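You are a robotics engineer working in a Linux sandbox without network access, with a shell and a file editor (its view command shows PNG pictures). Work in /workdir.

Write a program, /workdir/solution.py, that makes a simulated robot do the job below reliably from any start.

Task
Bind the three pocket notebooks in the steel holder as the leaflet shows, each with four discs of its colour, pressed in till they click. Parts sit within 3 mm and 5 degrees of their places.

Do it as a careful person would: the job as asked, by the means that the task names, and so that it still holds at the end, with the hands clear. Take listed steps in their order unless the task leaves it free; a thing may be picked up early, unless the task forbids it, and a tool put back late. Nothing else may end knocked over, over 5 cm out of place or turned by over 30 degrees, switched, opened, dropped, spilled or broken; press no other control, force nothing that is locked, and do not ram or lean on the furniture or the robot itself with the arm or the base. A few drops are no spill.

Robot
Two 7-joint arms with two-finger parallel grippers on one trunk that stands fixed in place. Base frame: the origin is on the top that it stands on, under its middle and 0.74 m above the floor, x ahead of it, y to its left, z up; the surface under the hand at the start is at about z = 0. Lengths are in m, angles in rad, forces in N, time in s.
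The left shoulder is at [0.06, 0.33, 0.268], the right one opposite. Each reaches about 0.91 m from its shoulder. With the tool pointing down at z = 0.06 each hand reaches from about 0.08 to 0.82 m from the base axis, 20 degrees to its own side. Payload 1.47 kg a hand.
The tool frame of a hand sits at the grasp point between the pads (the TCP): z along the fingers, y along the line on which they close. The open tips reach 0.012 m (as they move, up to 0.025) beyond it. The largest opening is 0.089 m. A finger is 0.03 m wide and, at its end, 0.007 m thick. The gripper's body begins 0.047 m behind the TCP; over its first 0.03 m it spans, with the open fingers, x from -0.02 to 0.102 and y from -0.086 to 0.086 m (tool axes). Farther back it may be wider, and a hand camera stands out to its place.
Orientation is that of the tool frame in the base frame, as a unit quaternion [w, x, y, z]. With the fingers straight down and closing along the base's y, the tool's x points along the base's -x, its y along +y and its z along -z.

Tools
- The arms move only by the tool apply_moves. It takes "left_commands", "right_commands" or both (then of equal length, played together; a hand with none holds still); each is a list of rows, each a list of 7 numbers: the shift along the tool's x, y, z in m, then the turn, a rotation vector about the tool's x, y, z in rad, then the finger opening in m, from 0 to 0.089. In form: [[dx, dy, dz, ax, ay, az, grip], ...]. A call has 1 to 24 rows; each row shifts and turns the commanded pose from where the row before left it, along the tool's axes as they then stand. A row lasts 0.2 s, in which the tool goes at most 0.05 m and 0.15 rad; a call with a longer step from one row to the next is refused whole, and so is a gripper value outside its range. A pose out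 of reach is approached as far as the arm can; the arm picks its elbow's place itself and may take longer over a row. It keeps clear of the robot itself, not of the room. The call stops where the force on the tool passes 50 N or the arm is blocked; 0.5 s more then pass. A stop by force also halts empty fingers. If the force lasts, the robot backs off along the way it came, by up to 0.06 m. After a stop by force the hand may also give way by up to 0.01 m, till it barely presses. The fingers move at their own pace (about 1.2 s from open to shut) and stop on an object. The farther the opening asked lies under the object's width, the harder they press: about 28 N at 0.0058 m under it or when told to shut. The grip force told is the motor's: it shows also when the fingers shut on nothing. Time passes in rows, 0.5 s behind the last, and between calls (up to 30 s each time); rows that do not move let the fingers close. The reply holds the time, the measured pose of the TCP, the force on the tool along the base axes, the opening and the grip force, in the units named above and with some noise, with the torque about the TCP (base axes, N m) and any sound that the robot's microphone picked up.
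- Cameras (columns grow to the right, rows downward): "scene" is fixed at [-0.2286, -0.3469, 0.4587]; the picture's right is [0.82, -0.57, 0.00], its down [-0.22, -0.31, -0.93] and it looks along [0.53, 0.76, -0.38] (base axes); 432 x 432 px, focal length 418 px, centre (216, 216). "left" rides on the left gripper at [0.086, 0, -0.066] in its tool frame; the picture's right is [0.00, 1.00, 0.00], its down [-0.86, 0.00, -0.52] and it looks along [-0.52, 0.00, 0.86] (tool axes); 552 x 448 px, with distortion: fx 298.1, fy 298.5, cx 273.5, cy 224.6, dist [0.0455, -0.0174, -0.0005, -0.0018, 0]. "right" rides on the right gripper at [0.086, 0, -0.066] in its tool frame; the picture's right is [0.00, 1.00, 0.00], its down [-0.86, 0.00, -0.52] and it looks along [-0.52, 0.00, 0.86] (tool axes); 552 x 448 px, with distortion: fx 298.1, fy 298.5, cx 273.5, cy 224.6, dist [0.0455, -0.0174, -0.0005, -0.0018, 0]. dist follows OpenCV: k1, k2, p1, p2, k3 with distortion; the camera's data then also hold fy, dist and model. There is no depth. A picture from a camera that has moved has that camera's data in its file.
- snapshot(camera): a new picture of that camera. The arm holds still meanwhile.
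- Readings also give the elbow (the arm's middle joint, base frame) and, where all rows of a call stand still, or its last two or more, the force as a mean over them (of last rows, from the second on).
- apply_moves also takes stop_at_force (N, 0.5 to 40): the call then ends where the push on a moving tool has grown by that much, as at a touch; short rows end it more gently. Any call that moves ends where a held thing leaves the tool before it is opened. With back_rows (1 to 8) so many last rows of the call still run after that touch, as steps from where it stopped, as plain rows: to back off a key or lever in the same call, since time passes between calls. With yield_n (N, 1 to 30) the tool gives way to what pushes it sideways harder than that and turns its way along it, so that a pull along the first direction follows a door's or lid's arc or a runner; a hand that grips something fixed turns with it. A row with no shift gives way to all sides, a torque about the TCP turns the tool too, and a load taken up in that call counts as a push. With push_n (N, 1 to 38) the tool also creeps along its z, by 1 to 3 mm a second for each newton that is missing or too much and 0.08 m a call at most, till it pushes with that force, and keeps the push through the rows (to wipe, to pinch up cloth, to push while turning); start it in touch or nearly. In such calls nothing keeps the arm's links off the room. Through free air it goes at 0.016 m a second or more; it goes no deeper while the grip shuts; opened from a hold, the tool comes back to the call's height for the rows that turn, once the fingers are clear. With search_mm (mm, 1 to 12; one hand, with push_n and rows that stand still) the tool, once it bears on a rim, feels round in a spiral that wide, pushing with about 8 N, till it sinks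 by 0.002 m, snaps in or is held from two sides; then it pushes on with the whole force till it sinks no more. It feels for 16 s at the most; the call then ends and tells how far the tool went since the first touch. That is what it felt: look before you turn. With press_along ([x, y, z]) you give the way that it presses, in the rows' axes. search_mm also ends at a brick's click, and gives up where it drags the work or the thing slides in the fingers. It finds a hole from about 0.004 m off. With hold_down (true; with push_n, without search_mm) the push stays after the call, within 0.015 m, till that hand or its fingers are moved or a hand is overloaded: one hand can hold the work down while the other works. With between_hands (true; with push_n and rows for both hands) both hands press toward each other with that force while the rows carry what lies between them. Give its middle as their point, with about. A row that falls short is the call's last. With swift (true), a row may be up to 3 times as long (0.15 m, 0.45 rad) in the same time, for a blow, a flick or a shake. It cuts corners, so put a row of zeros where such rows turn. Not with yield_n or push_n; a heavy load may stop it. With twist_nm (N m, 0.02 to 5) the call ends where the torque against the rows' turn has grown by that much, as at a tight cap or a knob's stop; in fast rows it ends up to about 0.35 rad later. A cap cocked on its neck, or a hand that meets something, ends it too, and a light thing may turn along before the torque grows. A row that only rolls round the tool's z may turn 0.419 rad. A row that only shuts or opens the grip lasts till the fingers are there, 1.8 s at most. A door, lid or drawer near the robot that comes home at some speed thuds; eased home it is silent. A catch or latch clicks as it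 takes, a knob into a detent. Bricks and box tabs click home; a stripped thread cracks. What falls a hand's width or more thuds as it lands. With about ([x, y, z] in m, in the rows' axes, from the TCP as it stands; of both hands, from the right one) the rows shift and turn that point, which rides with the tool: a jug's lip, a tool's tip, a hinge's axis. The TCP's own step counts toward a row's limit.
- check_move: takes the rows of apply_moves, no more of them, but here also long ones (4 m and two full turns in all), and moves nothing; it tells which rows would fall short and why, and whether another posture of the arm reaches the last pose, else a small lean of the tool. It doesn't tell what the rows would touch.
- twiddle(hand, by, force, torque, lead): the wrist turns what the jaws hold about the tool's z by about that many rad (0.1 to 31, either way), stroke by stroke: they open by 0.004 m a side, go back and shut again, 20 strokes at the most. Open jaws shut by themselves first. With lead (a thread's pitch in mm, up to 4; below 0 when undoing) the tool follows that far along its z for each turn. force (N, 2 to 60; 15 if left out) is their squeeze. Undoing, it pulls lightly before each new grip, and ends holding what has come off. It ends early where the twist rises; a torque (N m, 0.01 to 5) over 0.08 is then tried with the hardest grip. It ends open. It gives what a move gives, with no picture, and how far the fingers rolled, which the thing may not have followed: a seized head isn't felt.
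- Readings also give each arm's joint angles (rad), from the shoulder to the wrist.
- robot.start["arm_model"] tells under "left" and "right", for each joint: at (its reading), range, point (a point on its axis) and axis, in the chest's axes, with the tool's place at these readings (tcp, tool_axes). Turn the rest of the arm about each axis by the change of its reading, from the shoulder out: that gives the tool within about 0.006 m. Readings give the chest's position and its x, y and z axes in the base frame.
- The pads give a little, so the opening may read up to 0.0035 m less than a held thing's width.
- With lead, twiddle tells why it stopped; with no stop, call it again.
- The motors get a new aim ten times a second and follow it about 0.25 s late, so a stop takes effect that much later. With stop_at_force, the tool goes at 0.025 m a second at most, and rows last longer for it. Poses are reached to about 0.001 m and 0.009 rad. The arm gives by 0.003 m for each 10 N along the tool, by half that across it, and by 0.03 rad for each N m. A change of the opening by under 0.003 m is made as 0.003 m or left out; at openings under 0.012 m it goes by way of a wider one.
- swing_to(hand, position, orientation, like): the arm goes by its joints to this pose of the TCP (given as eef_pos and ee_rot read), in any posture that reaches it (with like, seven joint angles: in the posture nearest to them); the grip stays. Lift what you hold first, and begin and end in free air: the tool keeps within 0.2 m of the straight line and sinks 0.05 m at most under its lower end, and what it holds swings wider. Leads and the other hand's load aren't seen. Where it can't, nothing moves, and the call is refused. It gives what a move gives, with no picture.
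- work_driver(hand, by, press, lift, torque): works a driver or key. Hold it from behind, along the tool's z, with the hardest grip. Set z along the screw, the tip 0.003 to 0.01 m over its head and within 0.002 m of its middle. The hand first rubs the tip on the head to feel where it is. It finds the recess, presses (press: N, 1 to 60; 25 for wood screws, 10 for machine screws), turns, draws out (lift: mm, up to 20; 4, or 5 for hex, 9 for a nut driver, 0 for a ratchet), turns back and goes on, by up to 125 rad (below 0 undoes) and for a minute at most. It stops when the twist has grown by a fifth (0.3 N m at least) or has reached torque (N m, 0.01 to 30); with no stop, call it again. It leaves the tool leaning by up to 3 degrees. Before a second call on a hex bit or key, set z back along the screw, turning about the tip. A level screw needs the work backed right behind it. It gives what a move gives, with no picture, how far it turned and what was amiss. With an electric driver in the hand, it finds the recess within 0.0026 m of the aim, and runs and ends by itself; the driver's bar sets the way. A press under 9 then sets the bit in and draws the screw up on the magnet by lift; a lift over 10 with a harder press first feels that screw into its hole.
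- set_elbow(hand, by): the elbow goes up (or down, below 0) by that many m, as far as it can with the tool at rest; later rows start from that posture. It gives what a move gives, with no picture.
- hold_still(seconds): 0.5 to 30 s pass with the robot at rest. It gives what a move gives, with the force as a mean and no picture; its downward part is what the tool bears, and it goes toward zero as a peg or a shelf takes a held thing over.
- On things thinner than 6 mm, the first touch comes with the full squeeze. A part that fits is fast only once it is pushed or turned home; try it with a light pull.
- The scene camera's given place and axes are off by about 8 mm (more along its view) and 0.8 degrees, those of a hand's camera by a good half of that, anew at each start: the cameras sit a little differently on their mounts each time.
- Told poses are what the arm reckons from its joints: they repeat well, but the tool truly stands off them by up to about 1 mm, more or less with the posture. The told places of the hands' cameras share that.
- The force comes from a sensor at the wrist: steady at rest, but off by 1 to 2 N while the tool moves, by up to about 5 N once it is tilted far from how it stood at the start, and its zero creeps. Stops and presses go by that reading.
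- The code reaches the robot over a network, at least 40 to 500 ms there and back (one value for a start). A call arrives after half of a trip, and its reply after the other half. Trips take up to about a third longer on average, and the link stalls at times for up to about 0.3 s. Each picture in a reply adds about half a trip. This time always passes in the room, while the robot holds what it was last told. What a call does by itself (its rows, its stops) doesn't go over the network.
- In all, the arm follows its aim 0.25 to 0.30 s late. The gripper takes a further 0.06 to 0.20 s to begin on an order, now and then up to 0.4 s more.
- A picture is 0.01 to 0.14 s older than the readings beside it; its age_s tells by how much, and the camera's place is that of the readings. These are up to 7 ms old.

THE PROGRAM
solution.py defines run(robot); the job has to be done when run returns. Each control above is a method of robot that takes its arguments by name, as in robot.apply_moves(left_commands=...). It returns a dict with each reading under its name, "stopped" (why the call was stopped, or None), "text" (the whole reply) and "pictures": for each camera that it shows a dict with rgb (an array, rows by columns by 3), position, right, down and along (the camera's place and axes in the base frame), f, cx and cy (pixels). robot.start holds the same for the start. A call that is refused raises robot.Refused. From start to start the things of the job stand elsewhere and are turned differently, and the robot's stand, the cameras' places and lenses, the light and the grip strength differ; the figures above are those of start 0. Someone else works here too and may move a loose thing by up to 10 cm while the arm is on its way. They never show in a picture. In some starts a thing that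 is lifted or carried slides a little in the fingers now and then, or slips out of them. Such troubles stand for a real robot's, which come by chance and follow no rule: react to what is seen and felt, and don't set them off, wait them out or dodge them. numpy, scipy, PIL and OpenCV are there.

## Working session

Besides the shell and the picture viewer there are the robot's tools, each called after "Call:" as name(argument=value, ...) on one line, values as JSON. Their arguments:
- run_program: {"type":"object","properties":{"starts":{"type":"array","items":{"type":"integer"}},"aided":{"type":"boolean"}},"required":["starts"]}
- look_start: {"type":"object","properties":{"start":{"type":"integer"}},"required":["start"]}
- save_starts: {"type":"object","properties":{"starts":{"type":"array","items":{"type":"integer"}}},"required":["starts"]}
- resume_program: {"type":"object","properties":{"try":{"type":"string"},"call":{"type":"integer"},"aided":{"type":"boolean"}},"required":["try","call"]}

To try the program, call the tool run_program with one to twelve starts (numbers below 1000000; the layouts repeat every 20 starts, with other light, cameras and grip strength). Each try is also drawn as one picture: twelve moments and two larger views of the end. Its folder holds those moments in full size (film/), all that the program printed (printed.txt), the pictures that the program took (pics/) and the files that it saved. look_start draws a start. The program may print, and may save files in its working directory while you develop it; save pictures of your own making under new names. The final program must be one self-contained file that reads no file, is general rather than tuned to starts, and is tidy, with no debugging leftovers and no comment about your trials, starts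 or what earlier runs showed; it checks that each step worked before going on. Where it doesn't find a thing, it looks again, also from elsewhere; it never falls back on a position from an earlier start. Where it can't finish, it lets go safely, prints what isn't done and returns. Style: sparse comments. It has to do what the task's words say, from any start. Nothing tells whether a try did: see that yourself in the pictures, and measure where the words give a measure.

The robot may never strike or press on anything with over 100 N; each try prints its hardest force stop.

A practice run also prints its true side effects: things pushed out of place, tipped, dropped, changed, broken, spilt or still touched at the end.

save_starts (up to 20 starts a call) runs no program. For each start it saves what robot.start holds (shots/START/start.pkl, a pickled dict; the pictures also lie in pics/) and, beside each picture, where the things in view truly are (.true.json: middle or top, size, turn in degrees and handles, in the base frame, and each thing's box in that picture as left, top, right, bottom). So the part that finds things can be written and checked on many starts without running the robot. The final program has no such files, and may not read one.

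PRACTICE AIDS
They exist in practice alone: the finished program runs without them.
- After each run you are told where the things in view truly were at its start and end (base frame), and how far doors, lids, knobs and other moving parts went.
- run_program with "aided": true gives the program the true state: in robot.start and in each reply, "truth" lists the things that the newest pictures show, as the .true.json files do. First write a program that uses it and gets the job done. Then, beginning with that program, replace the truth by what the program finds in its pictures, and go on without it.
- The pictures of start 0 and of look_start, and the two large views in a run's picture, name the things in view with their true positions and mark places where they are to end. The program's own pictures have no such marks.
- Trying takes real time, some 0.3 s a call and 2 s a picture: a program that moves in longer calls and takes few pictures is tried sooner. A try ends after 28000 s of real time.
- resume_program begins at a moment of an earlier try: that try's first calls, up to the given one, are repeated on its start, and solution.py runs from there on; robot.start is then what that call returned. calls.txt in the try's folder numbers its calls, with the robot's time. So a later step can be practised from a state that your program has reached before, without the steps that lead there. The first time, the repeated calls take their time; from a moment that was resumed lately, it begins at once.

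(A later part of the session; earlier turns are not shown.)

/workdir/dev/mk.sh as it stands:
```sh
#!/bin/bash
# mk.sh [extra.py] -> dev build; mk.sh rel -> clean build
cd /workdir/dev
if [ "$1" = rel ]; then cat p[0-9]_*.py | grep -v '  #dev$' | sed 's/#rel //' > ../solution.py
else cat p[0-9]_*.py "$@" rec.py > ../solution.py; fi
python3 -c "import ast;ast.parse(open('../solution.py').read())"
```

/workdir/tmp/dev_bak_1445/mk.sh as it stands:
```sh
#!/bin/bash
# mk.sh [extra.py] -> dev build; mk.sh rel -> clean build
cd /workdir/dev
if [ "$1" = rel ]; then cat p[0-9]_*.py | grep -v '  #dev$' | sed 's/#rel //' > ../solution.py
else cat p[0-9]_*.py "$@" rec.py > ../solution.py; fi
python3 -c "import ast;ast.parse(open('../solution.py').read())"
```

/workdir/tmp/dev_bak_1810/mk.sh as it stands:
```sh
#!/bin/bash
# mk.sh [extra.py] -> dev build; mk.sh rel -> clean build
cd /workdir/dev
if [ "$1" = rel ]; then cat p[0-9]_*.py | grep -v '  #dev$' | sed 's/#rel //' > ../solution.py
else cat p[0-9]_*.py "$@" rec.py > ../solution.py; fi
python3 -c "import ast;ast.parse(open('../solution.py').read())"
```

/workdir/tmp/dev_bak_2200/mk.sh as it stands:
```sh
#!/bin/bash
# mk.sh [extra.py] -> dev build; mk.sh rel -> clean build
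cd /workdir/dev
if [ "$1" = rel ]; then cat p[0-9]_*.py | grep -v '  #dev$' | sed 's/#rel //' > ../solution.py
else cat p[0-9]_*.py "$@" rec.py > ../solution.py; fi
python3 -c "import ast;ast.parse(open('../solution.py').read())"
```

Call:
run_program(starts=[136,88,89,90,91,92,93,94], aided=true)

```text
start 136: the program ran to its end; ended at 491 s after 357 calls; force stops 0; side effects: none; picture: runs/060_start136/film.png
truly, at the start (base frame, m): pocket notebook middle [0.261, 0.5, 0.049], turned -72.0 degrees; pocket notebook middle [0.323, 0.52, 0.049], turned -72.0 degrees; pocket notebook middle [0.199, 0.48, 0.049], turned -72.0 degrees; binding disc middle [0.253, 0.085, 0.026], turned -76.0 degrees; binding disc middle [0.28, -0.026, 0.026], turned -76.0 degrees; binding disc middle [0.331, 0.026, 0.026], turned -76.0 degrees; binding disc middle [0.382, 0.077, 0.026], turned -76.0 degrees; binding disc middle [0.271, 0.011, 0.026], turned -76.0 degrees; binding disc middle [0.313, 0.1, 0.026], turned -76.0 degrees; binding disc middle [0.34, -0.011, 0.026], turned -76.0 degrees; binding disc middle [0.373, 0.114, 0.026], turned -76.0 degrees; binding disc middle [0.262, 0.048, 0.026], turned -76.0 degrees; binding disc middle [0.322, 0.063, 0.026], turned -76.0 degrees; binding disc middle [0.391, 0.04, 0.026], turned -76.0 degrees; binding disc middle [0.4, 0.003, 0.026], turned -76.0 degrees; leaflet middle [0.584, 0.311, 0.133], turned -103.0 degrees
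truly, at the end (base frame, m): pocket notebook middle [0.272, 0.276, 0.045], turned -90.0 degrees; pocket notebook middle [0.336, 0.275, 0.045], turned -90.0 degrees; pocket notebook middle [0.402, 0.276, 0.045], turned -90.0 degrees; binding disc middle [0.272, 0.288, 0.088], turned -90.0 degrees; binding disc middle [0.272, 0.263, 0.088], turned -90.0 degrees; binding disc middle [0.272, 0.238, 0.088], turned -90.0 degrees; binding disc middle [0.272, 0.314, 0.088], turned 90.0 degrees; binding disc middle [0.336, 0.288, 0.088], turned -90.0 degrees; binding disc middle [0.337, 0.237, 0.088], turned -90.0 degrees; binding disc middle [0.336, 0.262, 0.088], turned -90.0 degrees; binding disc middle [0.336, 0.313, 0.088], turned -90.0 degrees; binding disc middle [0.402, 0.314, 0.088], turned 90.0 degrees; binding disc middle [0.402, 0.238, 0.088], turned -90.0 degrees; binding disc middle [0.402, 0.263, 0.088], turned -90.0 degrees; binding disc middle [0.402, 0.289, 0.088], turned -90.0 degrees; short punch pin middle [0.402, -0.357, 0.03], turned -90.0 degrees
slid [ 0.3 -1.  -5. ] 0.0
all three notebooks are bound

start 88: the program ran to its end; ended at 621 s after 352 calls; force stops 0; side effects: none; picture: runs/060_start88/film.png
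truly, at the start (base frame, m): pocket notebook middle [0.333, 0.469, 0.049], turned -103.0 degrees; pocket notebook middle [0.396, 0.455, 0.049], turned -103.0 degrees; pocket notebook middle [0.269, 0.484, 0.049], turned -103.0 degrees; binding disc middle [0.22, 0.103, 0.026], turned -83.0 degrees; binding disc middle [0.233, -0.01, 0.026], turned -83.0 degrees; binding disc middle [0.29, 0.035, 0.026], turned -83.0 degrees; binding disc middle [0.347, 0.08, 0.026], turned -83.0 degrees; binding disc middle [0.229, 0.028, 0.026], turned -83.0 degrees; binding disc middle [0.281, 0.11, 0.026], turned -83.0 degrees; binding disc middle [0.295, -0.003, 0.026], turned -83.0 degrees; binding disc middle [0.343, 0.117, 0.026], turned -83.0 degrees; binding disc middle [0.224, 0.065, 0.026], turned -83.0 degrees; binding disc middle [0.286, 0.073, 0.026], turned -83.0 degrees; binding disc middle [0.352, 0.042, 0.026], turned -83.0 degrees; binding disc middle [0.356, 0.004, 0.026], turned -83.0 degrees; thumb nut middle [0.407, -0.11, 0.017], turned 90.0 degrees
truly, at the end (base frame, m): pocket notebook middle [0.272, 0.274, 0.045], turned -90.0 degrees; pocket notebook middle [0.337, 0.274, 0.045], turned -90.0 degrees; pocket notebook middle [0.401, 0.275, 0.045], turned -90.0 degrees; binding disc middle [0.272, 0.313, 0.088], turned -90.0 degrees; binding disc middle [0.272, 0.287, 0.088], turned 90.0 degrees; binding disc middle [0.272, 0.262, 0.088], turned -90.0 degrees; binding disc middle [0.272, 0.236, 0.088], turned -90.0 degrees; binding disc middle [0.337, 0.313, 0.088], turned -90.0 degrees; binding disc middle [0.337, 0.287, 0.088], turned -90.0 degrees; binding disc middle [0.337, 0.262, 0.088], turned -90.0 degrees; binding disc middle [0.337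, 0.236, 0.088], turned -90.0 degrees; binding disc middle [0.401, 0.313, 0.088], turned -90.0 degrees; binding disc middle [0.401, 0.287, 0.088], turned -90.0 degrees; binding disc middle [0.401, 0.237, 0.088], turned -90.0 degrees; binding disc middle [0.401, 0.262, 0.088], turned -90.0 degrees; short punch pin middle [0.402, -0.357, 0.03], turned -90.0 degrees
all three notebooks are bound

start 89: the program ran to its end; ended at 459 s after 354 calls; force stops 0; side effects: none; picture: runs/060_start89/film.png
truly, at the start (base frame, m): pocket notebook middle [0.165, 0.58, 0.049], turned -86.0 degrees; pocket notebook middle [0.229, 0.584, 0.049], turned -86.0 degrees; pocket notebook middle [0.1, 0.576, 0.049], turned -86.0 degrees; binding disc middle [0.116, 0.197, 0.026], turned -71.0 degrees; binding disc middle [0.246, 0.202, 0.026], turned -71.0 degrees; binding disc middle [0.212, 0.11, 0.026], turned -71.0 degrees; binding disc middle [0.233, 0.238, 0.026], turned -71.0 degrees; binding disc middle [0.258, 0.166, 0.026], turned -71.0 degrees; binding disc middle [0.271, 0.13, 0.026], turned -71.0 degrees; thumb nut middle [0.357, -0.01, 0.017], turned 90.0 degrees; urethane buffer middle [0.297, -0.01, 0.02], turned -90.0 degrees; thumb nut middle [0.357, -0.07, 0.017], turned 90.0 degrees; urethane buffer middle [0.297, -0.07, 0.02], turned -90.0 degrees; peg board middle [0.297, -0.04, 0.011], turned -90.0 degrees; brass spacer middle [0.237, -0.01, 0.021], turned -90.0 degrees; short punch pin middle [0.352, -0.149, 0.03], turned -90.0 degrees
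truly, at the end (base frame, m): pocket notebook middle [0.222, 0.376, 0.045], turned -90.0 degrees; pocket notebook middle [0.287, 0.374, 0.045], turned -90.0 degrees; pocket notebook middle [0.351, 0.374, 0.045], turned -90.0 degrees; binding disc middle [0.222, 0.414, 0.088], turned 91.0 degrees; binding disc middle [0.222, 0.338, 0.088], turned 90.0 degrees; binding disc middle [0.222, 0.388, 0.088], turned -90.0 degrees; binding disc middle [0.222, 0.363, 0.088], turned -90.0 degrees; binding disc middle [0.287, 0.387, 0.088], turned -90.0 degrees; binding disc middle [0.287, 0.413, 0.088], turned 90.0 degrees; binding disc middle [0.287, 0.336, 0.088], turned -90.0 degrees; binding disc middle [0.287, 0.362, 0.088], turned -90.0 degrees; binding disc middle [0.351, 0.413, 0.088], turned 90.0 degrees; binding disc middle [0.351, 0.387, 0.088], turned 90.0 degrees; binding disc middle [0.351, 0.362, 0.088], turned -90.0 degrees; binding disc middle [0.351, 0.336, 0.088], turned -90.0 degrees; short punch pin middle [0.352, -0.257, 0.03], turned -90.0 degrees
all three notebooks are bound

start 90: the program ran to its end; ended at 667 s after 424 calls; force stops 0; side effects: none; picture: runs/060_start90/film.png
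truly, at the start (base frame, m): pocket notebook middle [0.365, 0.471, 0.049], turned -65.0 degrees; pocket notebook middle [0.424, 0.498, 0.049], turned -65.0 degrees; pocket notebook middle [0.306, 0.443, 0.049], turned -65.0 degrees; binding disc middle [0.25, 0.069, 0.026], turned -64.0 degrees; binding disc middle [0.3, -0.034, 0.026], turned -64.0 degrees; binding disc middle [0.339, 0.027, 0.026], turned -64.0 degrees; binding disc middle [0.379, 0.089, 0.026], turned -64.0 degrees; binding disc middle [0.283, 0.0, 0.026], turned -64.0 degrees; binding disc middle [0.306, 0.096, 0.026], turned -64.0 degrees; binding disc middle [0.356, -0.007, 0.026], turned -64.0 degrees; binding disc middle [0.362, 0.123, 0.026], turned -64.0 degrees; binding disc middle [0.267, 0.035, 0.026], turned -64.0 degrees; binding disc middle [0.323, 0.062, 0.026], turned -64.0 degrees; binding disc middle [0.395, 0.054, 0.026], turned -64.0 degrees; binding disc middle [0.412, 0.02, 0.026], turned -64.0 degrees; disc rack middle [0.33, 0.044, 0.01], turned -64.0 degrees
truly, at the end (base frame, m): pocket notebook middle [0.272, 0.275, 0.045], turned -90.0 degrees; pocket notebook middle [0.337, 0.274, 0.045], turned -90.0 degrees; pocket notebook middle [0.402, 0.274, 0.045], turned -90.0 degrees; binding disc middle [0.272, 0.313, 0.088], turned -90.0 degrees; binding disc middle [0.272, 0.288, 0.088], turned 90.0 degrees; binding disc middle [0.272, 0.262, 0.088], turned -90.0 degrees; binding disc middle [0.272, 0.237, 0.088], turned -90.0 degrees; binding disc middle [0.337, 0.312, 0.088], turned -90.0 degrees; binding disc middle [0.337, 0.287, 0.088], turned -90.0 degrees; binding disc middle [0.337, 0.262, 0.088], turned -90.0 degrees; binding disc middle [0.337, 0.236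, 0.088], turned -90.0 degrees; binding disc middle [0.402, 0.312, 0.088], turned 90.0 degrees; binding disc middle [0.402, 0.236, 0.088], turned -90.0 degrees; binding disc middle [0.402, 0.262, 0.088], turned -90.0 degrees; binding disc middle [0.402, 0.287, 0.088], turned -90.0 degrees; short punch pin middle [0.402, -0.357, 0.03], turned -90.0 degrees
setback: the left hand lost its part
stray blue [0.3903 0.1647 0.0044] tilt 1 share 1.00 [('bind', [0.39, 0.165, 0.003], -38.0, 90)]
ways 0 2 2 [('right', np.float64(0.87))] #378
all three notebooks are bound

start 91: the program ran to its end; ended at 466 s after 366 calls; force stops 0; side effects: none; picture: runs/060_start91/film.png
truly, at the start (base frame, m): pocket notebook middle [0.32, 0.543, 0.049], turned -120.0 degrees; pocket notebook middle [0.376, 0.511, 0.049], turned -120.0 degrees; pocket notebook middle [0.264, 0.576, 0.049], turned -120.0 degrees; binding disc middle [0.222, 0.112, 0.026], turned -55.0 degrees; binding disc middle [0.288, 0.019, 0.026], turned -55.0 degrees; binding disc middle [0.316, 0.086, 0.026], turned -55.0 degrees; binding disc middle [0.345, 0.152, 0.026], turned -55.0 degrees; binding disc middle [0.266, 0.05, 0.026], turned -55.0 degrees; binding disc middle [0.273, 0.148, 0.026], turned -55.0 degrees; binding disc middle [0.338, 0.055, 0.026], turned -55.0 degrees; binding disc middle [0.324, 0.184, 0.026], turned -55.0 degrees; binding disc middle [0.244, 0.081, 0.026], turned -55.0 degrees; binding disc middle [0.295, 0.117, 0.026], turned -55.0 degrees; binding disc middle [0.367, 0.121, 0.026], turned -55.0 degrees; binding disc middle [0.389, 0.09, 0.026], turned -55.0 degrees; leaflet middle [0.569, 0.362, 0.133], turned -97.0 degrees
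truly, at the end (base frame, m): pocket notebook middle [0.272, 0.324, 0.045], turned -90.0 degrees; pocket notebook middle [0.337, 0.324, 0.045], turned -90.0 degrees; pocket notebook middle [0.402, 0.324, 0.045], turned -90.0 degrees; binding disc middle [0.272, 0.363, 0.088], turned 90.0 degrees; binding disc middle [0.272, 0.337, 0.088], turned -90.0 degrees; binding disc middle [0.272, 0.312, 0.088], turned -90.0 degrees; binding disc middle [0.272, 0.286, 0.088], turned -90.0 degrees; binding disc middle [0.337, 0.337, 0.088], turned -90.0 degrees; binding disc middle [0.337, 0.363, 0.088], turned -90.0 degrees; binding disc middle [0.337, 0.312, 0.088], turned -90.0 degrees; binding disc middle [0.337, 0.286, 0.088], turned -90.0 degrees; binding disc middle [0.402, 0.363, 0.088], turned 90.0 degrees; binding disc middle [0.402, 0.312, 0.088], turned -90.0 degrees; binding disc middle [0.402, 0.286, 0.088], turned -90.0 degrees; binding disc middle [0.402, 0.337, 0.088], turned 90.0 degrees; short punch pin middle [0.402, -0.307, 0.03], turned -90.0 degrees
all three notebooks are bound

start 92: the program ran to its end; ended at 542 s after 355 calls; force stops 0; side effects: none; picture: runs/060_start92/film.png
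truly, at the start (base frame, m): pocket notebook middle [0.216, 0.457, 0.049], turned -81.0 degrees; pocket notebook middle [0.281, 0.467, 0.049], turned -81.0 degrees; binding disc middle [0.125, 0.006, 0.026], turned -85.0 degrees; binding disc middle [0.184, 0.049, 0.026], turned -85.0 degrees; binding disc middle [0.242, 0.093, 0.026], turned -85.0 degrees; binding disc middle [0.122, 0.044, 0.026], turned -85.0 degrees; binding disc middle [0.177, 0.125, 0.026], turned -85.0 degrees; binding disc middle [0.187, 0.012, 0.026], turned -85.0 degrees; binding disc middle [0.239, 0.13, 0.026], turned -85.0 degrees; binding disc middle [0.181, 0.087, 0.026], turned -85.0 degrees; binding disc middle [0.246, 0.055, 0.026], turned -85.0 degrees; binding disc middle [0.249, 0.017, 0.026], turned -85.0 degrees; thumb nut middle [0.357, -0.11, 0.017], turned 90.0 degrees; urethane buffer middle [0.297, -0.11, 0.02], turned -90.0 degrees; leaflet middle [0.566, 0.351, 0.133], turned -94.0 degrees; notebook rack middle [0.216, 0.457, 0.013], turned -81.0 degrees
truly, at the end (base frame, m): pocket notebook middle [0.222, 0.275, 0.045], turned -90.0 degrees; pocket notebook middle [0.287, 0.274, 0.045], turned -90.0 degrees; pocket notebook middle [0.352, 0.275, 0.045], turned -90.0 degrees; binding disc middle [0.222, 0.313, 0.088], turned -90.0 degrees; binding disc middle [0.222, 0.288, 0.088], turned -90.0 degrees; binding disc middle [0.222, 0.262, 0.088], turned -90.0 degrees; binding disc middle [0.222, 0.237, 0.088], turned -90.0 degrees; binding disc middle [0.287, 0.287, 0.088], turned -90.0 degrees; binding disc middle [0.287, 0.312, 0.088], turned -90.0 degrees; binding disc middle [0.287, 0.262, 0.088], turned -90.0 degrees; binding disc middle [0.287, 0.236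, 0.088], turned -90.0 degrees; binding disc middle [0.352, 0.314, 0.088], turned -90.0 degrees; binding disc middle [0.352, 0.288, 0.088], turned -90.0 degrees; binding disc middle [0.352, 0.263, 0.088], turned -90.0 degrees; binding disc middle [0.352, 0.237, 0.088], turned -90.0 degrees; short punch pin middle [0.352, -0.357, 0.03], turned -90.0 degrees
all three notebooks are bound

start 93: the program ran to its end; ended at 516 s after 348 calls; force stops 0; side effects: none; picture: runs/060_start93/film.png
truly, at the start (base frame, m): pocket notebook middle [0.32, 0.541, 0.049], turned -72.0 degrees; pocket notebook middle [0.382, 0.561, 0.049], turned -72.0 degrees; pocket notebook middle [0.258, 0.522, 0.049], turned -72.0 degrees; binding disc middle [0.282, 0.197, 0.026], turned -90.0 degrees; binding disc middle [0.283, 0.083, 0.026], turned -90.0 degrees; binding disc middle [0.344, 0.121, 0.026], turned -90.0 degrees; binding disc middle [0.406, 0.159, 0.026], turned -90.0 degrees; binding disc middle [0.282, 0.121, 0.026], turned -90.0 degrees; binding disc middle [0.344, 0.197, 0.026], turned -90.0 degrees; binding disc middle [0.345, 0.083, 0.026], turned -90.0 degrees; binding disc middle [0.406, 0.197, 0.026], turned -90.0 degrees; binding disc middle [0.282, 0.159, 0.026], turned -90.0 degrees; binding disc middle [0.344, 0.159, 0.026], turned -90.0 degrees; binding disc middle [0.406, 0.121, 0.026], turned -90.0 degrees; binding disc middle [0.407, 0.083, 0.026], turned -90.0 degrees; thumb nut middle [0.407, -0.06, 0.017], turned 90.0 degrees
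truly, at the end (base frame, m): pocket notebook middle [0.272, 0.324, 0.045], turned -90.0 degrees; pocket notebook middle [0.337, 0.324, 0.045], turned -90.0 degrees; pocket notebook middle [0.402, 0.324, 0.045], turned -90.0 degrees; binding disc middle [0.272, 0.312, 0.088], turned -90.0 degrees; binding disc middle [0.272, 0.337, 0.088], turned -90.0 degrees; binding disc middle [0.272, 0.286, 0.088], turned -90.0 degrees; binding disc middle [0.272, 0.362, 0.088], turned 90.0 degrees; binding disc middle [0.337, 0.337, 0.088], turned -90.0 degrees; binding disc middle [0.337, 0.286, 0.088], turned -90.0 degrees; binding disc middle [0.337, 0.312, 0.088], turned -90.0 degrees; binding disc middle [0.337, 0.362, 0.088], turned 90.0 degrees; binding disc middle [0.402, 0.312, 0.088], turned -90.0 degrees; binding disc middle [0.402, 0.286, 0.088], turned -90.0 degrees; binding disc middle [0.402, 0.363, 0.088], turned 90.0 degrees; binding disc middle [0.402, 0.337, 0.088], turned -90.0 degrees; short punch pin middle [0.402, -0.307, 0.03], turned -90.0 degrees
all three notebooks are bound

start 94: the program ran to its end; ended at 462 s after 340 calls; force stops 0; side effects: none; picture: runs/060_start94/film.png
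truly, at the start (base frame, m): pocket notebook middle [0.302, 0.514, 0.049], turned -102.0 degrees; pocket notebook middle [0.366, 0.5, 0.049], turned -102.0 degrees; pocket notebook middle [0.239, 0.528, 0.049], turned -102.0 degrees; binding disc middle [0.255, 0.162, 0.026], turned -88.0 degrees; binding disc middle [0.259, 0.048, 0.026], turned -88.0 degrees; binding disc middle [0.32, 0.089, 0.026], turned -88.0 degrees; binding disc middle [0.38, 0.129, 0.026], turned -88.0 degrees; binding disc middle [0.258, 0.086, 0.026], turned -88.0 degrees; binding disc middle [0.316, 0.165, 0.026], turned -88.0 degrees; binding disc middle [0.321, 0.051, 0.026], turned -88.0 degrees; binding disc middle [0.378, 0.167, 0.026], turned -88.0 degrees; binding disc middle [0.256, 0.124, 0.026], turned -88.0 degrees; binding disc middle [0.318, 0.127, 0.026], turned -88.0 degrees; binding disc middle [0.382, 0.091, 0.026], turned -88.0 degrees; binding disc middle [0.383, 0.053, 0.026], turned -88.0 degrees; leaflet middle [0.537, 0.208, 0.133], turned -94.0 degrees
truly, at the end (base frame, m): pocket notebook middle [0.222, 0.324, 0.045], turned -90.0 degrees; pocket notebook middle [0.287, 0.324, 0.045], turned -90.0 degrees; pocket notebook middle [0.352, 0.324, 0.045], turned -90.0 degrees; binding disc middle [0.222, 0.337, 0.088], turned -90.0 degrees; binding disc middle [0.222, 0.312, 0.088], turned -90.0 degrees; binding disc middle [0.222, 0.286, 0.088], turned -90.0 degrees; binding disc middle [0.222, 0.362, 0.088], turned 90.0 degrees; binding disc middle [0.287, 0.337, 0.088], turned -90.0 degrees; binding disc middle [0.287, 0.286, 0.088], turned -90.0 degrees; binding disc middle [0.287, 0.312, 0.088], turned -90.0 degrees; binding disc middle [0.287, 0.362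, 0.088], turned 90.0 degrees; binding disc middle [0.352, 0.312, 0.088], turned 90.0 degrees; binding disc middle [0.352, 0.286, 0.088], turned -90.0 degrees; binding disc middle [0.352, 0.337, 0.088], turned -90.0 degrees; binding disc middle [0.352, 0.362, 0.088], turned 90.0 degrees; short punch pin middle [0.352, -0.307, 0.03], turned -90.0 degrees
slid [ 0.1  0.3 -6.2] 0.0
all three notebooks are bound
```

```bash
cd /workdir/dev; ./mk.sh rel; cd ..; cmp solution.py tmp/solution_rel_3.py && echo same; wc -l solution.py; awk 'length>120' solution.py | head; grep -nE 'dbg|true_near|#dev|#rel|truth|open\(|pickle' solution.py; grep -n 'print(' solution.py; python3 -m pyflakes solution.py 2>&1 | head; grep -n '#' solution.py | head -60
```

```text
same
1547 solution.py
1161:                print('setback:', reason)
1543:        print('stopped:', trouble)
1547:    print('not done: ' + ', '.join(undone) if undone else 'all three notebooks are bound')
python3.13: No module named pyflakes
25:# ---------------------------------------------------------------- frames
94:# ---------------------------------------------------------------- kinematics
101:# Balls (x, y, z, radius) that cover the links, in the axes of shoulder, elbow, wrist and tool.
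182:# ---------------------------------------------------------------- motion
388:# ---------------------------------------------------------------- shapes of the parts
389:# A notebook's frame: middle of its punched edge, x across the covers, y along the edge, z up.
390:# A disc's frame: its middle, y along its axle.
405:# A lying part: its width, the error of its outline, and how far it reaches along directions in its own axes.
472:# ---------------------------------------------------------------- vision
835:# ---------------------------------------------------------------- the table
887:    # -------- room to move
942:    # -------- looking
1101:# ---------------------------------------------------------------- the job
1242:    # -------- from hand to hand
1297:    # -------- notebooks
1415:    # -------- discs
```

Call:
run_program(starts=[138,139,140,141,142,143,144,145,146,147])

```text
start 138: the program ran to its end; ended at 632 s after 381 calls; force stops 0; side effects: none; picture: runs/061_start138/film.png
truly, at the start (base frame, m): pocket notebook middle [0.237, 0.292, 0.049], turned -115.0 degrees; pocket notebook middle [0.296, 0.265, 0.049], turned -115.0 degrees; pocket notebook middle [0.178, 0.32, 0.049], turned -115.0 degrees; binding disc middle [0.106, -0.073, 0.026], turned -82.0 degrees; binding disc middle [0.121, -0.186, 0.026], turned -82.0 degrees; binding disc middle [0.178, -0.14, 0.026], turned -82.0 degrees; binding disc middle [0.234, -0.094, 0.026], turned -82.0 degrees; binding disc middle [0.116, -0.148, 0.026], turned -82.0 degrees; binding disc middle [0.168, -0.065, 0.026], turned -82.0 degrees; binding disc middle [0.183, -0.178, 0.026], turned -82.0 degrees; binding disc middle [0.229, -0.057, 0.026], turned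 -82.0 degrees; binding disc middle [0.111, -0.111, 0.026], turned -82.0 degrees; binding disc middle [0.173, -0.103, 0.026], turned -82.0 degrees; binding disc middle [0.239, -0.132, 0.026], turned -82.0 degrees; binding disc middle [0.244, -0.17, 0.026], turned -82.0 degrees; leaflet middle [0.555, -0.022, 0.133], turned -75.0 degrees
truly, at the end (base frame, m): pocket notebook middle [0.222, 0.074, 0.045], turned -90.0 degrees; pocket notebook middle [0.287, 0.074, 0.045], turned -90.0 degrees; pocket notebook middle [0.352, 0.074, 0.045], turned -90.0 degrees; binding disc middle [0.222, 0.087, 0.088], turned -90.0 degrees; binding disc middle [0.222, 0.113, 0.088], turned -89.0 degrees; binding disc middle [0.222, 0.062, 0.088], turned -90.0 degrees; binding disc middle [0.222, 0.036, 0.088], turned -90.0 degrees; binding disc middle [0.287, 0.113, 0.088], turned -89.0 degrees; binding disc middle [0.287, 0.062, 0.088], turned -90.0 degrees; binding disc middle [0.287, 0.087, 0.088], turned -90.0 degrees; binding disc middle [0.287, 0.036, 0.088], turned -90.0 degrees; binding disc middle [0.352, 0.113, 0.088], turned -90.0 degrees; binding disc middle [0.352, 0.062, 0.088], turned -90.0 degrees; binding disc middle [0.352, 0.036, 0.088], turned 90.0 degrees; binding disc middle [0.352, 0.087, 0.088], turned -90.0 degrees; short punch pin middle [0.352, -0.449, 0.03], turned -90.0 degrees
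all three notebooks are bound

start 139: the program ran to its end; ended at 502 s after 349 calls; force stops 0; side effects: none; picture: runs/061_start139/film.png
truly, at the start (base frame, m): pocket notebook middle [0.19, 0.482, 0.049], turned -64.0 degrees; pocket notebook middle [0.248, 0.511, 0.049], turned -64.0 degrees; pocket notebook middle [0.131, 0.453, 0.049], turned -64.0 degrees; binding disc middle [0.19, 0.178, 0.026], turned -104.0 degrees; binding disc middle [0.162, 0.068, 0.026], turned -104.0 degrees; binding disc middle [0.232, 0.089, 0.026], turned -104.0 degrees; binding disc middle [0.301, 0.111, 0.026], turned -104.0 degrees; binding disc middle [0.172, 0.105, 0.026], turned -104.0 degrees; binding disc middle [0.251, 0.163, 0.026], turned -104.0 degrees; binding disc middle [0.222, 0.053, 0.026], turned -104.0 degrees; binding disc middle [0.311, 0.148, 0.026], turned -104.0 degrees; binding disc middle [0.181, 0.142, 0.026], turned -104.0 degrees; binding disc middle [0.241, 0.126, 0.026], turned -104.0 degrees; binding disc middle [0.292, 0.074, 0.026], turned -104.0 degrees; binding disc middle [0.282, 0.037, 0.026], turned -104.0 degrees; thumb nut middle [0.357, -0.06, 0.017], turned 90.0 degrees
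truly, at the end (base frame, m): pocket notebook middle [0.222, 0.325, 0.045], turned -90.0 degrees; pocket notebook middle [0.287, 0.325, 0.045], turned -90.0 degrees; pocket notebook middle [0.352, 0.324, 0.045], turned -90.0 degrees; binding disc middle [0.222, 0.363, 0.088], turned -90.0 degrees; binding disc middle [0.222, 0.338, 0.088], turned -90.0 degrees; binding disc middle [0.222, 0.312, 0.088], turned -90.0 degrees; binding disc middle [0.222, 0.287, 0.088], turned -90.0 degrees; binding disc middle [0.287, 0.363, 0.088], turned -89.0 degrees; binding disc middle [0.287, 0.338, 0.088], turned -90.0 degrees; binding disc middle [0.287, 0.313, 0.088], turned -90.0 degrees; binding disc middle [0.287, 0.287, 0.088], turned -90.0 degrees; binding disc middle [0.352, 0.363, 0.088], turned 90.0 degrees; binding disc middle [0.352, 0.337, 0.088], turned -90.0 degrees; binding disc middle [0.352, 0.286, 0.088], turned -90.0 degrees; binding disc middle [0.352, 0.312, 0.088], turned -90.0 degrees; short punch pin middle [0.352, -0.307, 0.03], turned -90.0 degrees
all three notebooks are bound

start 140: the program ran to its end; ended at 515 s after 376 calls; force stops 0; side effects: none; picture: runs/061_start140/film.png
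truly, at the start (base frame, m): pocket notebook middle [0.279, 0.591, 0.049], turned -68.0 degrees; pocket notebook middle [0.158, 0.543, 0.049], turned -68.0 degrees; binding disc middle [0.224, 0.026, 0.026], turned -64.0 degrees; binding disc middle [0.263, 0.087, 0.026], turned -64.0 degrees; binding disc middle [0.302, 0.148, 0.026], turned -64.0 degrees; binding disc middle [0.207, 0.06, 0.026], turned -64.0 degrees; binding disc middle [0.23, 0.156, 0.026], turned -64.0 degrees; binding disc middle [0.279, 0.053, 0.026], turned -64.0 degrees; binding disc middle [0.286, 0.182, 0.026], turned -64.0 degrees; binding disc middle [0.247, 0.121, 0.026], turned -64.0 degrees; binding disc middle [0.319, 0.114, 0.026], turned -64.0 degrees; binding disc middle [0.335, 0.08, 0.026], turned -64.0 degrees; leaflet middle [0.518, 0.412, 0.133], turned -89.0 degrees; thumb nut middle [0.307, -0.06, 0.017], turned 90.0 degrees; urethane buffer middle [0.247, -0.06, 0.02], turned -90.0 degrees; thumb nut middle [0.307, -0.12, 0.017], turned 90.0 degrees
truly, at the end (base frame, m): pocket notebook middle [0.172, 0.325, 0.045], turned -90.0 degrees; pocket notebook middle [0.237, 0.325, 0.045], turned -90.0 degrees; pocket notebook middle [0.302, 0.324, 0.045], turned -90.0 degrees; binding disc middle [0.172, 0.363, 0.088], turned -90.0 degrees; binding disc middle [0.172, 0.312, 0.088], turned -90.0 degrees; binding disc middle [0.171, 0.287, 0.088], turned -90.0 degrees; binding disc middle [0.172, 0.338, 0.088], turned 90.0 degrees; binding disc middle [0.237, 0.312, 0.088], turned -90.0 degrees; binding disc middle [0.237, 0.338, 0.088], turned -90.0 degrees; binding disc middle [0.237, 0.287, 0.088], turned -90.0 degrees; binding disc middle [0.237, 0.363, 0.088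], turned 90.0 degrees; binding disc middle [0.302, 0.337, 0.088], turned -90.0 degrees; binding disc middle [0.302, 0.286, 0.088], turned -90.0 degrees; binding disc middle [0.302, 0.312, 0.088], turned -90.0 degrees; binding disc middle [0.302, 0.363, 0.088], turned -90.0 degrees; short punch pin middle [0.302, -0.307, 0.03], turned -90.0 degrees
all three notebooks are bound

start 141: the program ran to its end; ended at 542 s after 354 calls; force stops 0; side effects: none; picture: runs/061_start141/film.png
truly, at the start (base frame, m): pocket notebook middle [0.335, 0.575, 0.049], turned -62.0 degrees; pocket notebook middle [0.392, 0.606, 0.049], turned -62.0 degrees; pocket notebook middle [0.278, 0.545, 0.049], turned -62.0 degrees; binding disc middle [0.316, 0.223, 0.026], turned -106.0 degrees; binding disc middle [0.286, 0.113, 0.026], turned -106.0 degrees; binding disc middle [0.356, 0.133, 0.026], turned -106.0 degrees; binding disc middle [0.425, 0.153, 0.026], turned -106.0 degrees; binding disc middle [0.296, 0.15, 0.026], turned -106.0 degrees; binding disc middle [0.376, 0.206, 0.026], turned -106.0 degrees; binding disc middle [0.345, 0.096, 0.026], turned -106.0 degrees; binding disc middle [0.436, 0.19, 0.026], turned -106.0 degrees; binding disc middle [0.306, 0.186, 0.026], turned -106.0 degrees; binding disc middle [0.366, 0.17, 0.026], turned -106.0 degrees; binding disc middle [0.415, 0.116, 0.026], turned -106.0 degrees; binding disc middle [0.405, 0.08, 0.026], turned -106.0 degrees; thumb nut middle [0.407, -0.01, 0.017], turned 90.0 degrees
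truly, at the end (base frame, m): pocket notebook middle [0.272, 0.375, 0.045], turned -90.0 degrees; pocket notebook middle [0.336, 0.375, 0.045], turned -90.0 degrees; pocket notebook middle [0.402, 0.375, 0.045], turned -90.0 degrees; binding disc middle [0.272, 0.362, 0.088], turned -90.0 degrees; binding disc middle [0.272, 0.387, 0.088], turned -90.0 degrees; binding disc middle [0.272, 0.337, 0.088], turned -90.0 degrees; binding disc middle [0.272, 0.413, 0.088], turned -90.0 degrees; binding disc middle [0.336, 0.387, 0.088], turned -90.0 degrees; binding disc middle [0.336, 0.337, 0.088], turned -90.0 degrees; binding disc middle [0.336, 0.362, 0.088], turned -90.0 degrees; binding disc middle [0.336, 0.413, 0.088], turned -90.0 degrees; binding disc middle [0.402, 0.362, 0.088], turned -90.0 degrees; binding disc middle [0.402, 0.337, 0.088], turned -90.0 degrees; binding disc middle [0.402, 0.413, 0.088], turned 90.0 degrees; binding disc middle [0.402, 0.388, 0.088], turned -90.0 degrees; short punch pin middle [0.402, -0.257, 0.03], turned -90.0 degrees
all three notebooks are bound

start 142: the program ran to its end; ended at 523 s after 352 calls; force stops 0; side effects: none; picture: runs/061_start142/film.png
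truly, at the start (base frame, m): pocket notebook middle [0.271, 0.533, 0.049], turned -72.0 degrees; pocket notebook middle [0.333, 0.553, 0.049], turned -72.0 degrees; binding disc middle [0.222, 0.055, 0.026], turned -83.0 degrees; binding disc middle [0.279, 0.1, 0.026], turned -83.0 degrees; binding disc middle [0.335, 0.146, 0.026], turned -83.0 degrees; binding disc middle [0.217, 0.092, 0.026], turned -83.0 degrees; binding disc middle [0.269, 0.176, 0.026], turned -83.0 degrees; binding disc middle [0.283, 0.063, 0.026], turned -83.0 degrees; binding disc middle [0.33, 0.183, 0.026], turned -83.0 degrees; binding disc middle [0.274, 0.138, 0.026], turned -83.0 degrees; binding disc middle [0.34, 0.108, 0.026], turned -83.0 degrees; binding disc middle [0.345, 0.07, 0.026], turned -83.0 degrees; thumb nut middle [0.407, -0.06, 0.017], turned 90.0 degrees; urethane buffer middle [0.347, -0.06, 0.02], turned -90.0 degrees; thumb nut middle [0.407, -0.12, 0.017], turned 90.0 degrees; notebook rack middle [0.271, 0.533, 0.013], turned -72.0 degrees
truly, at the end (base frame, m): pocket notebook middle [0.272, 0.324, 0.045], turned -90.0 degrees; pocket notebook middle [0.337, 0.324, 0.045], turned -90.0 degrees; pocket notebook middle [0.402, 0.325, 0.045], turned -90.0 degrees; binding disc middle [0.272, 0.362, 0.088], turned -90.0 degrees; binding disc middle [0.272, 0.337, 0.088], turned -90.0 degrees; binding disc middle [0.272, 0.312, 0.088], turned -90.0 degrees; binding disc middle [0.272, 0.286, 0.088], turned -90.0 degrees; binding disc middle [0.337, 0.362, 0.088], turned -90.0 degrees; binding disc middle [0.337, 0.337, 0.088], turned -90.0 degrees; binding disc middle [0.337, 0.312, 0.088], turned -90.0 degrees; binding disc middle [0.337, 0.286,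 0.088], turned -90.0 degrees; binding disc middle [0.402, 0.363, 0.088], turned -90.0 degrees; binding disc middle [0.402, 0.337, 0.088], turned -90.0 degrees; binding disc middle [0.402, 0.287, 0.088], turned -90.0 degrees; binding disc middle [0.402, 0.312, 0.088], turned -90.0 degrees; short punch pin middle [0.402, -0.307, 0.03], turned -90.0 degrees
all three notebooks are bound

start 143: the program ran to its end; ended at 614 s after 402 calls; force stops 0; side effects: none; picture: runs/061_start143/film.png
truly, at the start (base frame, m): pocket notebook middle [0.333, 0.293, 0.049], turned -81.0 degrees; pocket notebook middle [0.397, 0.303, 0.049], turned -81.0 degrees; pocket notebook middle [0.269, 0.282, 0.049], turned -81.0 degrees; binding disc middle [0.119, -0.136, 0.026], turned -128.0 degrees; binding disc middle [0.142, -0.105, 0.026], turned -128.0 degrees; binding disc middle [0.168, -0.173, 0.026], turned -128.0 degrees; binding disc middle [0.165, -0.075, 0.026], turned -128.0 degrees; binding disc middle [0.217, -0.211, 0.026], turned -128.0 degrees; thumb nut middle [0.357, -0.31, 0.017], turned 90.0 degrees; leaflet middle [0.577, 0.016, 0.133], turned -94.0 degrees; notebook rack middle [0.333, 0.293, 0.013], turned -81.0 degrees; urethane buffer middle [0.297, -0.31, 0.02], turned -90.0 degrees; thumb nut middle [0.357, -0.37, 0.017], turned 90.0 degrees; peg board middle [0.297, -0.34, 0.011], turned -90.0 degrees; urethane buffer middle [0.297, -0.37, 0.02], turned -90.0 degrees; brass spacer middle [0.237, -0.31, 0.021], turned -90.0 degrees
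truly, at the end (base frame, m): pocket notebook middle [0.222, 0.074, 0.045], turned -90.0 degrees; pocket notebook middle [0.287, 0.075, 0.045], turned -90.0 degrees; pocket notebook middle [0.352, 0.074, 0.045], turned -90.0 degrees; binding disc middle [0.222, 0.112, 0.088], turned -90.0 degrees; binding disc middle [0.222, 0.087, 0.088], turned -90.0 degrees; binding disc middle [0.222, 0.036, 0.088], turned -90.0 degrees; binding disc middle [0.222, 0.062, 0.088], turned -90.0 degrees; binding disc middle [0.287, 0.087, 0.088], turned -90.0 degrees; binding disc middle [0.287, 0.062, 0.088], turned -90.0 degrees; binding disc middle [0.287, 0.113, 0.088], turned -90.0 degrees; binding disc middle [0.287, 0.037, 0.088], turned -90.0 degrees; binding disc middle [0.352, 0.036, 0.088], turned 90.0 degrees; binding disc middle [0.352, 0.062, 0.088], turned -90.0 degrees; binding disc middle [0.352, 0.087, 0.088], turned -90.0 degrees; binding disc middle [0.352, 0.113, 0.088], turned -90.0 degrees; short punch pin middle [0.352, -0.449, 0.03], turned -90.0 degrees
setback: the left hand lost its part
all three notebooks are bound

start 144: the program ran to its end; ended at 572 s after 406 calls; force stops 0; side effects: none; picture: runs/061_start144/film.png
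truly, at the start (base frame, m): pocket notebook middle [0.306, 0.195, 0.049], turned -83.0 degrees; pocket notebook middle [0.371, 0.203, 0.049], turned -83.0 degrees; pocket notebook middle [0.242, 0.188, 0.049], turned -83.0 degrees; binding disc middle [0.151, -0.181, 0.026], turned -74.0 degrees; binding disc middle [0.182, -0.291, 0.026], turned -74.0 degrees; binding disc middle [0.231, -0.237, 0.026], turned -74.0 degrees; binding disc middle [0.28, -0.184, 0.026], turned -74.0 degrees; binding disc middle [0.171, -0.254, 0.026], turned -74.0 degrees; binding disc middle [0.21, -0.164, 0.026], turned -74.0 degrees; binding disc middle [0.241, -0.274, 0.026], turned -74.0 degrees; binding disc middle [0.27, -0.147, 0.026], turned -74.0 degrees; binding disc middle [0.161, -0.218, 0.026], turned -74.0 degrees; binding disc middle [0.221, -0.201, 0.026], turned -74.0 degrees; binding disc middle [0.291, -0.221, 0.026], turned -74.0 degrees; binding disc middle [0.301, -0.257, 0.026], turned -74.0 degrees; leaflet middle [0.543, -0.15, 0.133], turned -79.0 degrees
truly, at the end (base frame, m): pocket notebook middle [0.222, -0.026, 0.045], turned -90.0 degrees; pocket notebook middle [0.287, -0.026, 0.045], turned -90.0 degrees; pocket notebook middle [0.352, -0.026, 0.045], turned -90.0 degrees; binding disc middle [0.222, -0.013, 0.088], turned -90.0 degrees; binding disc middle [0.222, 0.013, 0.088], turned -90.0 degrees; binding disc middle [0.222, -0.038, 0.088], turned -89.0 degrees; binding disc middle [0.222, -0.064, 0.088], turned -90.0 degrees; binding disc middle [0.287, 0.013, 0.088], turned -90.0 degrees; binding disc middle [0.287, -0.038, 0.088], turned -90.0 degrees; binding disc middle [0.287, -0.013, 0.088], turned -90.0 degrees; binding disc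 middle [0.287, -0.064, 0.088], turned -90.0 degrees; binding disc middle [0.352, 0.013, 0.088], turned -90.0 degrees; binding disc middle [0.352, -0.013, 0.088], turned -90.0 degrees; binding disc middle [0.352, -0.064, 0.088], turned 90.0 degrees; binding disc middle [0.352, -0.038, 0.088], turned 90.0 degrees; short punch pin middle [0.352, -0.549, 0.03], turned -90.0 degrees
setback: the right hand lost its part
all three notebooks are bound

start 145: the program ran to its end; ended at 690 s after 432 calls; force stops 0; side effects: none; picture: runs/061_start145/film.png
truly, at the start (base frame, m): pocket notebook middle [0.295, 0.265, 0.049], turned -74.0 degrees; pocket notebook middle [0.357, 0.283, 0.049], turned -74.0 degrees; pocket notebook middle [0.232, 0.247, 0.049], turned -74.0 degrees; binding disc middle [0.128, -0.041, 0.026], turned -92.0 degrees; binding disc middle [0.123, -0.155, 0.026], turned -92.0 degrees; binding disc middle [0.187, -0.12, 0.026], turned -92.0 degrees; binding disc middle [0.125, -0.117, 0.026], turned -92.0 degrees; binding disc middle [0.19, -0.044, 0.026], turned -92.0 degrees; binding disc middle [0.185, -0.158, 0.026], turned -92.0 degrees; binding disc middle [0.249, -0.122, 0.026], turned -92.0 degrees; binding disc middle [0.247, -0.16, 0.026], turned -92.0 degrees; thumb nut middle [0.357, -0.31, 0.017], turned 90.0 degrees; thumb nut middle [0.357, -0.37, 0.017], turned 90.0 degrees; leaflet middle [0.562, -0.037, 0.133], turned -88.0 degrees; notebook rack middle [0.295, 0.265, 0.013], turned -74.0 degrees; urethane buffer middle [0.297, -0.31, 0.02], turned -90.0 degrees
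truly, at the end (base frame, m): pocket notebook middle [0.222, 0.076, 0.045], turned -90.0 degrees; pocket notebook middle [0.287, 0.076, 0.045], turned -90.0 degrees; pocket notebook middle [0.352, 0.075, 0.045], turned -90.0 degrees; binding disc middle [0.222, 0.088, 0.088], turned -90.0 degrees; binding disc middle [0.222, 0.114, 0.088], turned -89.0 degrees; binding disc middle [0.222, 0.038, 0.088], turned -90.0 degrees; binding disc middle [0.222, 0.063, 0.088], turned -90.0 degrees; binding disc middle [0.287, 0.114, 0.088], turned -90.0 degrees; binding disc middle [0.287, 0.063, 0.088], turned -90.0 degrees; binding disc middle [0.287, 0.088, 0.088], turned -90.0 degrees; binding disc middle [0.287, 0.037, 0.088], turned -90.0 degrees; binding disc middle [0.352, 0.113, 0.088], turned -90.0 degrees; binding disc middle [0.352, 0.062, 0.088], turned -90.0 degrees; binding disc middle [0.352, 0.037, 0.088], turned -90.0 degrees; binding disc middle [0.352, 0.088, 0.088], turned -90.0 degrees; short punch pin middle [0.352, -0.449, 0.03], turned -90.0 degrees
setback: the left hand lost its part
all three notebooks are bound

start 146: the program ran to its end; ended at 517 s after 368 calls; force stops 0; side effects: none; picture: runs/061_start146/film.png
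truly, at the start (base frame, m): pocket notebook middle [0.322, 0.265, 0.049], turned -84.0 degrees; pocket notebook middle [0.387, 0.272, 0.049], turned -84.0 degrees; pocket notebook middle [0.258, 0.259, 0.049], turned -84.0 degrees; binding disc middle [0.124, -0.128, 0.026], turned -59.0 degrees; binding disc middle [0.216, -0.161, 0.026], turned -59.0 degrees; binding disc middle [0.249, -0.097, 0.026], turned -59.0 degrees; binding disc middle [0.163, -0.193, 0.026], turned -59.0 degrees; binding disc middle [0.177, -0.096, 0.026], turned -59.0 degrees; binding disc middle [0.23, -0.064, 0.026], turned -59.0 degrees; binding disc middle [0.143, -0.161, 0.026], turned -59.0 degrees; binding disc middle [0.196, -0.129, 0.026], turned -59.0 degrees; binding disc middle [0.269, -0.129, 0.026], turned -59.0 degrees; binding disc middle [0.289, -0.162, 0.026], turned -59.0 degrees; leaflet middle [0.572, 0.125, 0.133], turned -89.0 degrees; leaflet middle [0.616, -0.575, 0.133], turned -90.0 degrees; long punch pin middle [0.352, -0.485, 0.032], turned -90.0 degrees
truly, at the end (base frame, m): pocket notebook middle [0.222, 0.074, 0.045], turned -90.0 degrees; pocket notebook middle [0.287, 0.074, 0.045], turned -90.0 degrees; pocket notebook middle [0.352, 0.074, 0.045], turned -90.0 degrees; binding disc middle [0.222, 0.087, 0.088], turned -90.0 degrees; binding disc middle [0.222, 0.112, 0.088], turned -89.0 degrees; binding disc middle [0.222, 0.062, 0.088], turned -90.0 degrees; binding disc middle [0.222, 0.036, 0.088], turned -90.0 degrees; binding disc middle [0.287, 0.112, 0.088], turned -90.0 degrees; binding disc middle [0.287, 0.087, 0.088], turned -90.0 degrees; binding disc middle [0.287, 0.062, 0.088], turned -90.0 degrees; binding disc middle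 [0.287, 0.036, 0.088], turned -90.0 degrees; binding disc middle [0.352, 0.112, 0.088], turned 90.0 degrees; binding disc middle [0.352, 0.087, 0.088], turned -90.0 degrees; binding disc middle [0.352, 0.036, 0.088], turned -90.0 degrees; binding disc middle [0.352, 0.062, 0.088], turned -90.0 degrees; short punch pin middle [0.352, -0.449, 0.03], turned -90.0 degrees
all three notebooks are bound

start 147: the program ran to its end; ended at 470 s after 350 calls; force stops 0; side effects: none; picture: runs/061_start147/film.png
truly, at the start (base frame, m): pocket notebook middle [0.368, 0.549, 0.049], turned -83.0 degrees; pocket notebook middle [0.432, 0.557, 0.049], turned -83.0 degrees; pocket notebook middle [0.303, 0.541, 0.049], turned -83.0 degrees; binding disc middle [0.197, 0.188, 0.026], turned -106.0 degrees; binding disc middle [0.166, 0.078, 0.026], turned -106.0 degrees; binding disc middle [0.236, 0.098, 0.026], turned -106.0 degrees; binding disc middle [0.306, 0.118, 0.026], turned -106.0 degrees; binding disc middle [0.176, 0.115, 0.026], turned -106.0 degrees; binding disc middle [0.256, 0.171, 0.026], turned -106.0 degrees; binding disc middle [0.226, 0.061, 0.026], turned -106.0 degrees; binding disc middle [0.316, 0.154, 0.026], turned -106.0 degrees; binding disc middle [0.187, 0.151, 0.026], turned -106.0 degrees; binding disc middle [0.246, 0.135, 0.026], turned -106.0 degrees; binding disc middle [0.296, 0.081, 0.026], turned -106.0 degrees; binding disc middle [0.285, 0.045, 0.026], turned -106.0 degrees; leaflet middle [0.577, 0.213, 0.133], turned -84.0 degrees
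truly, at the end (base frame, m): pocket notebook middle [0.272, 0.325, 0.045], turned -90.0 degrees; pocket notebook middle [0.337, 0.324, 0.045], turned -90.0 degrees; pocket notebook middle [0.402, 0.326, 0.045], turned -90.0 degrees; binding disc middle [0.272, 0.363, 0.088], turned -90.0 degrees; binding disc middle [0.272, 0.338, 0.088], turned -90.0 degrees; binding disc middle [0.272, 0.312, 0.088], turned 90.0 degrees; binding disc middle [0.272, 0.287, 0.088], turned -90.0 degrees; binding disc middle [0.337, 0.363, 0.088], turned -90.0 degrees; binding disc middle [0.337, 0.337, 0.088], turned -90.0 degrees; binding disc middle [0.337, 0.312, 0.088], turned -90.0 degrees; binding disc middle [0.337, 0.286, 0.088], turned -90.0 degrees; binding disc middle [0.402, 0.364, 0.088], turned -90.0 degrees; binding disc middle [0.402, 0.338, 0.088], turned -90.0 degrees; binding disc middle [0.402, 0.287, 0.088], turned -90.0 degrees; binding disc middle [0.402, 0.313, 0.088], turned -90.0 degrees; short punch pin middle [0.402, -0.307, 0.03], turned -90.0 degrees
all three notebooks are bound
```

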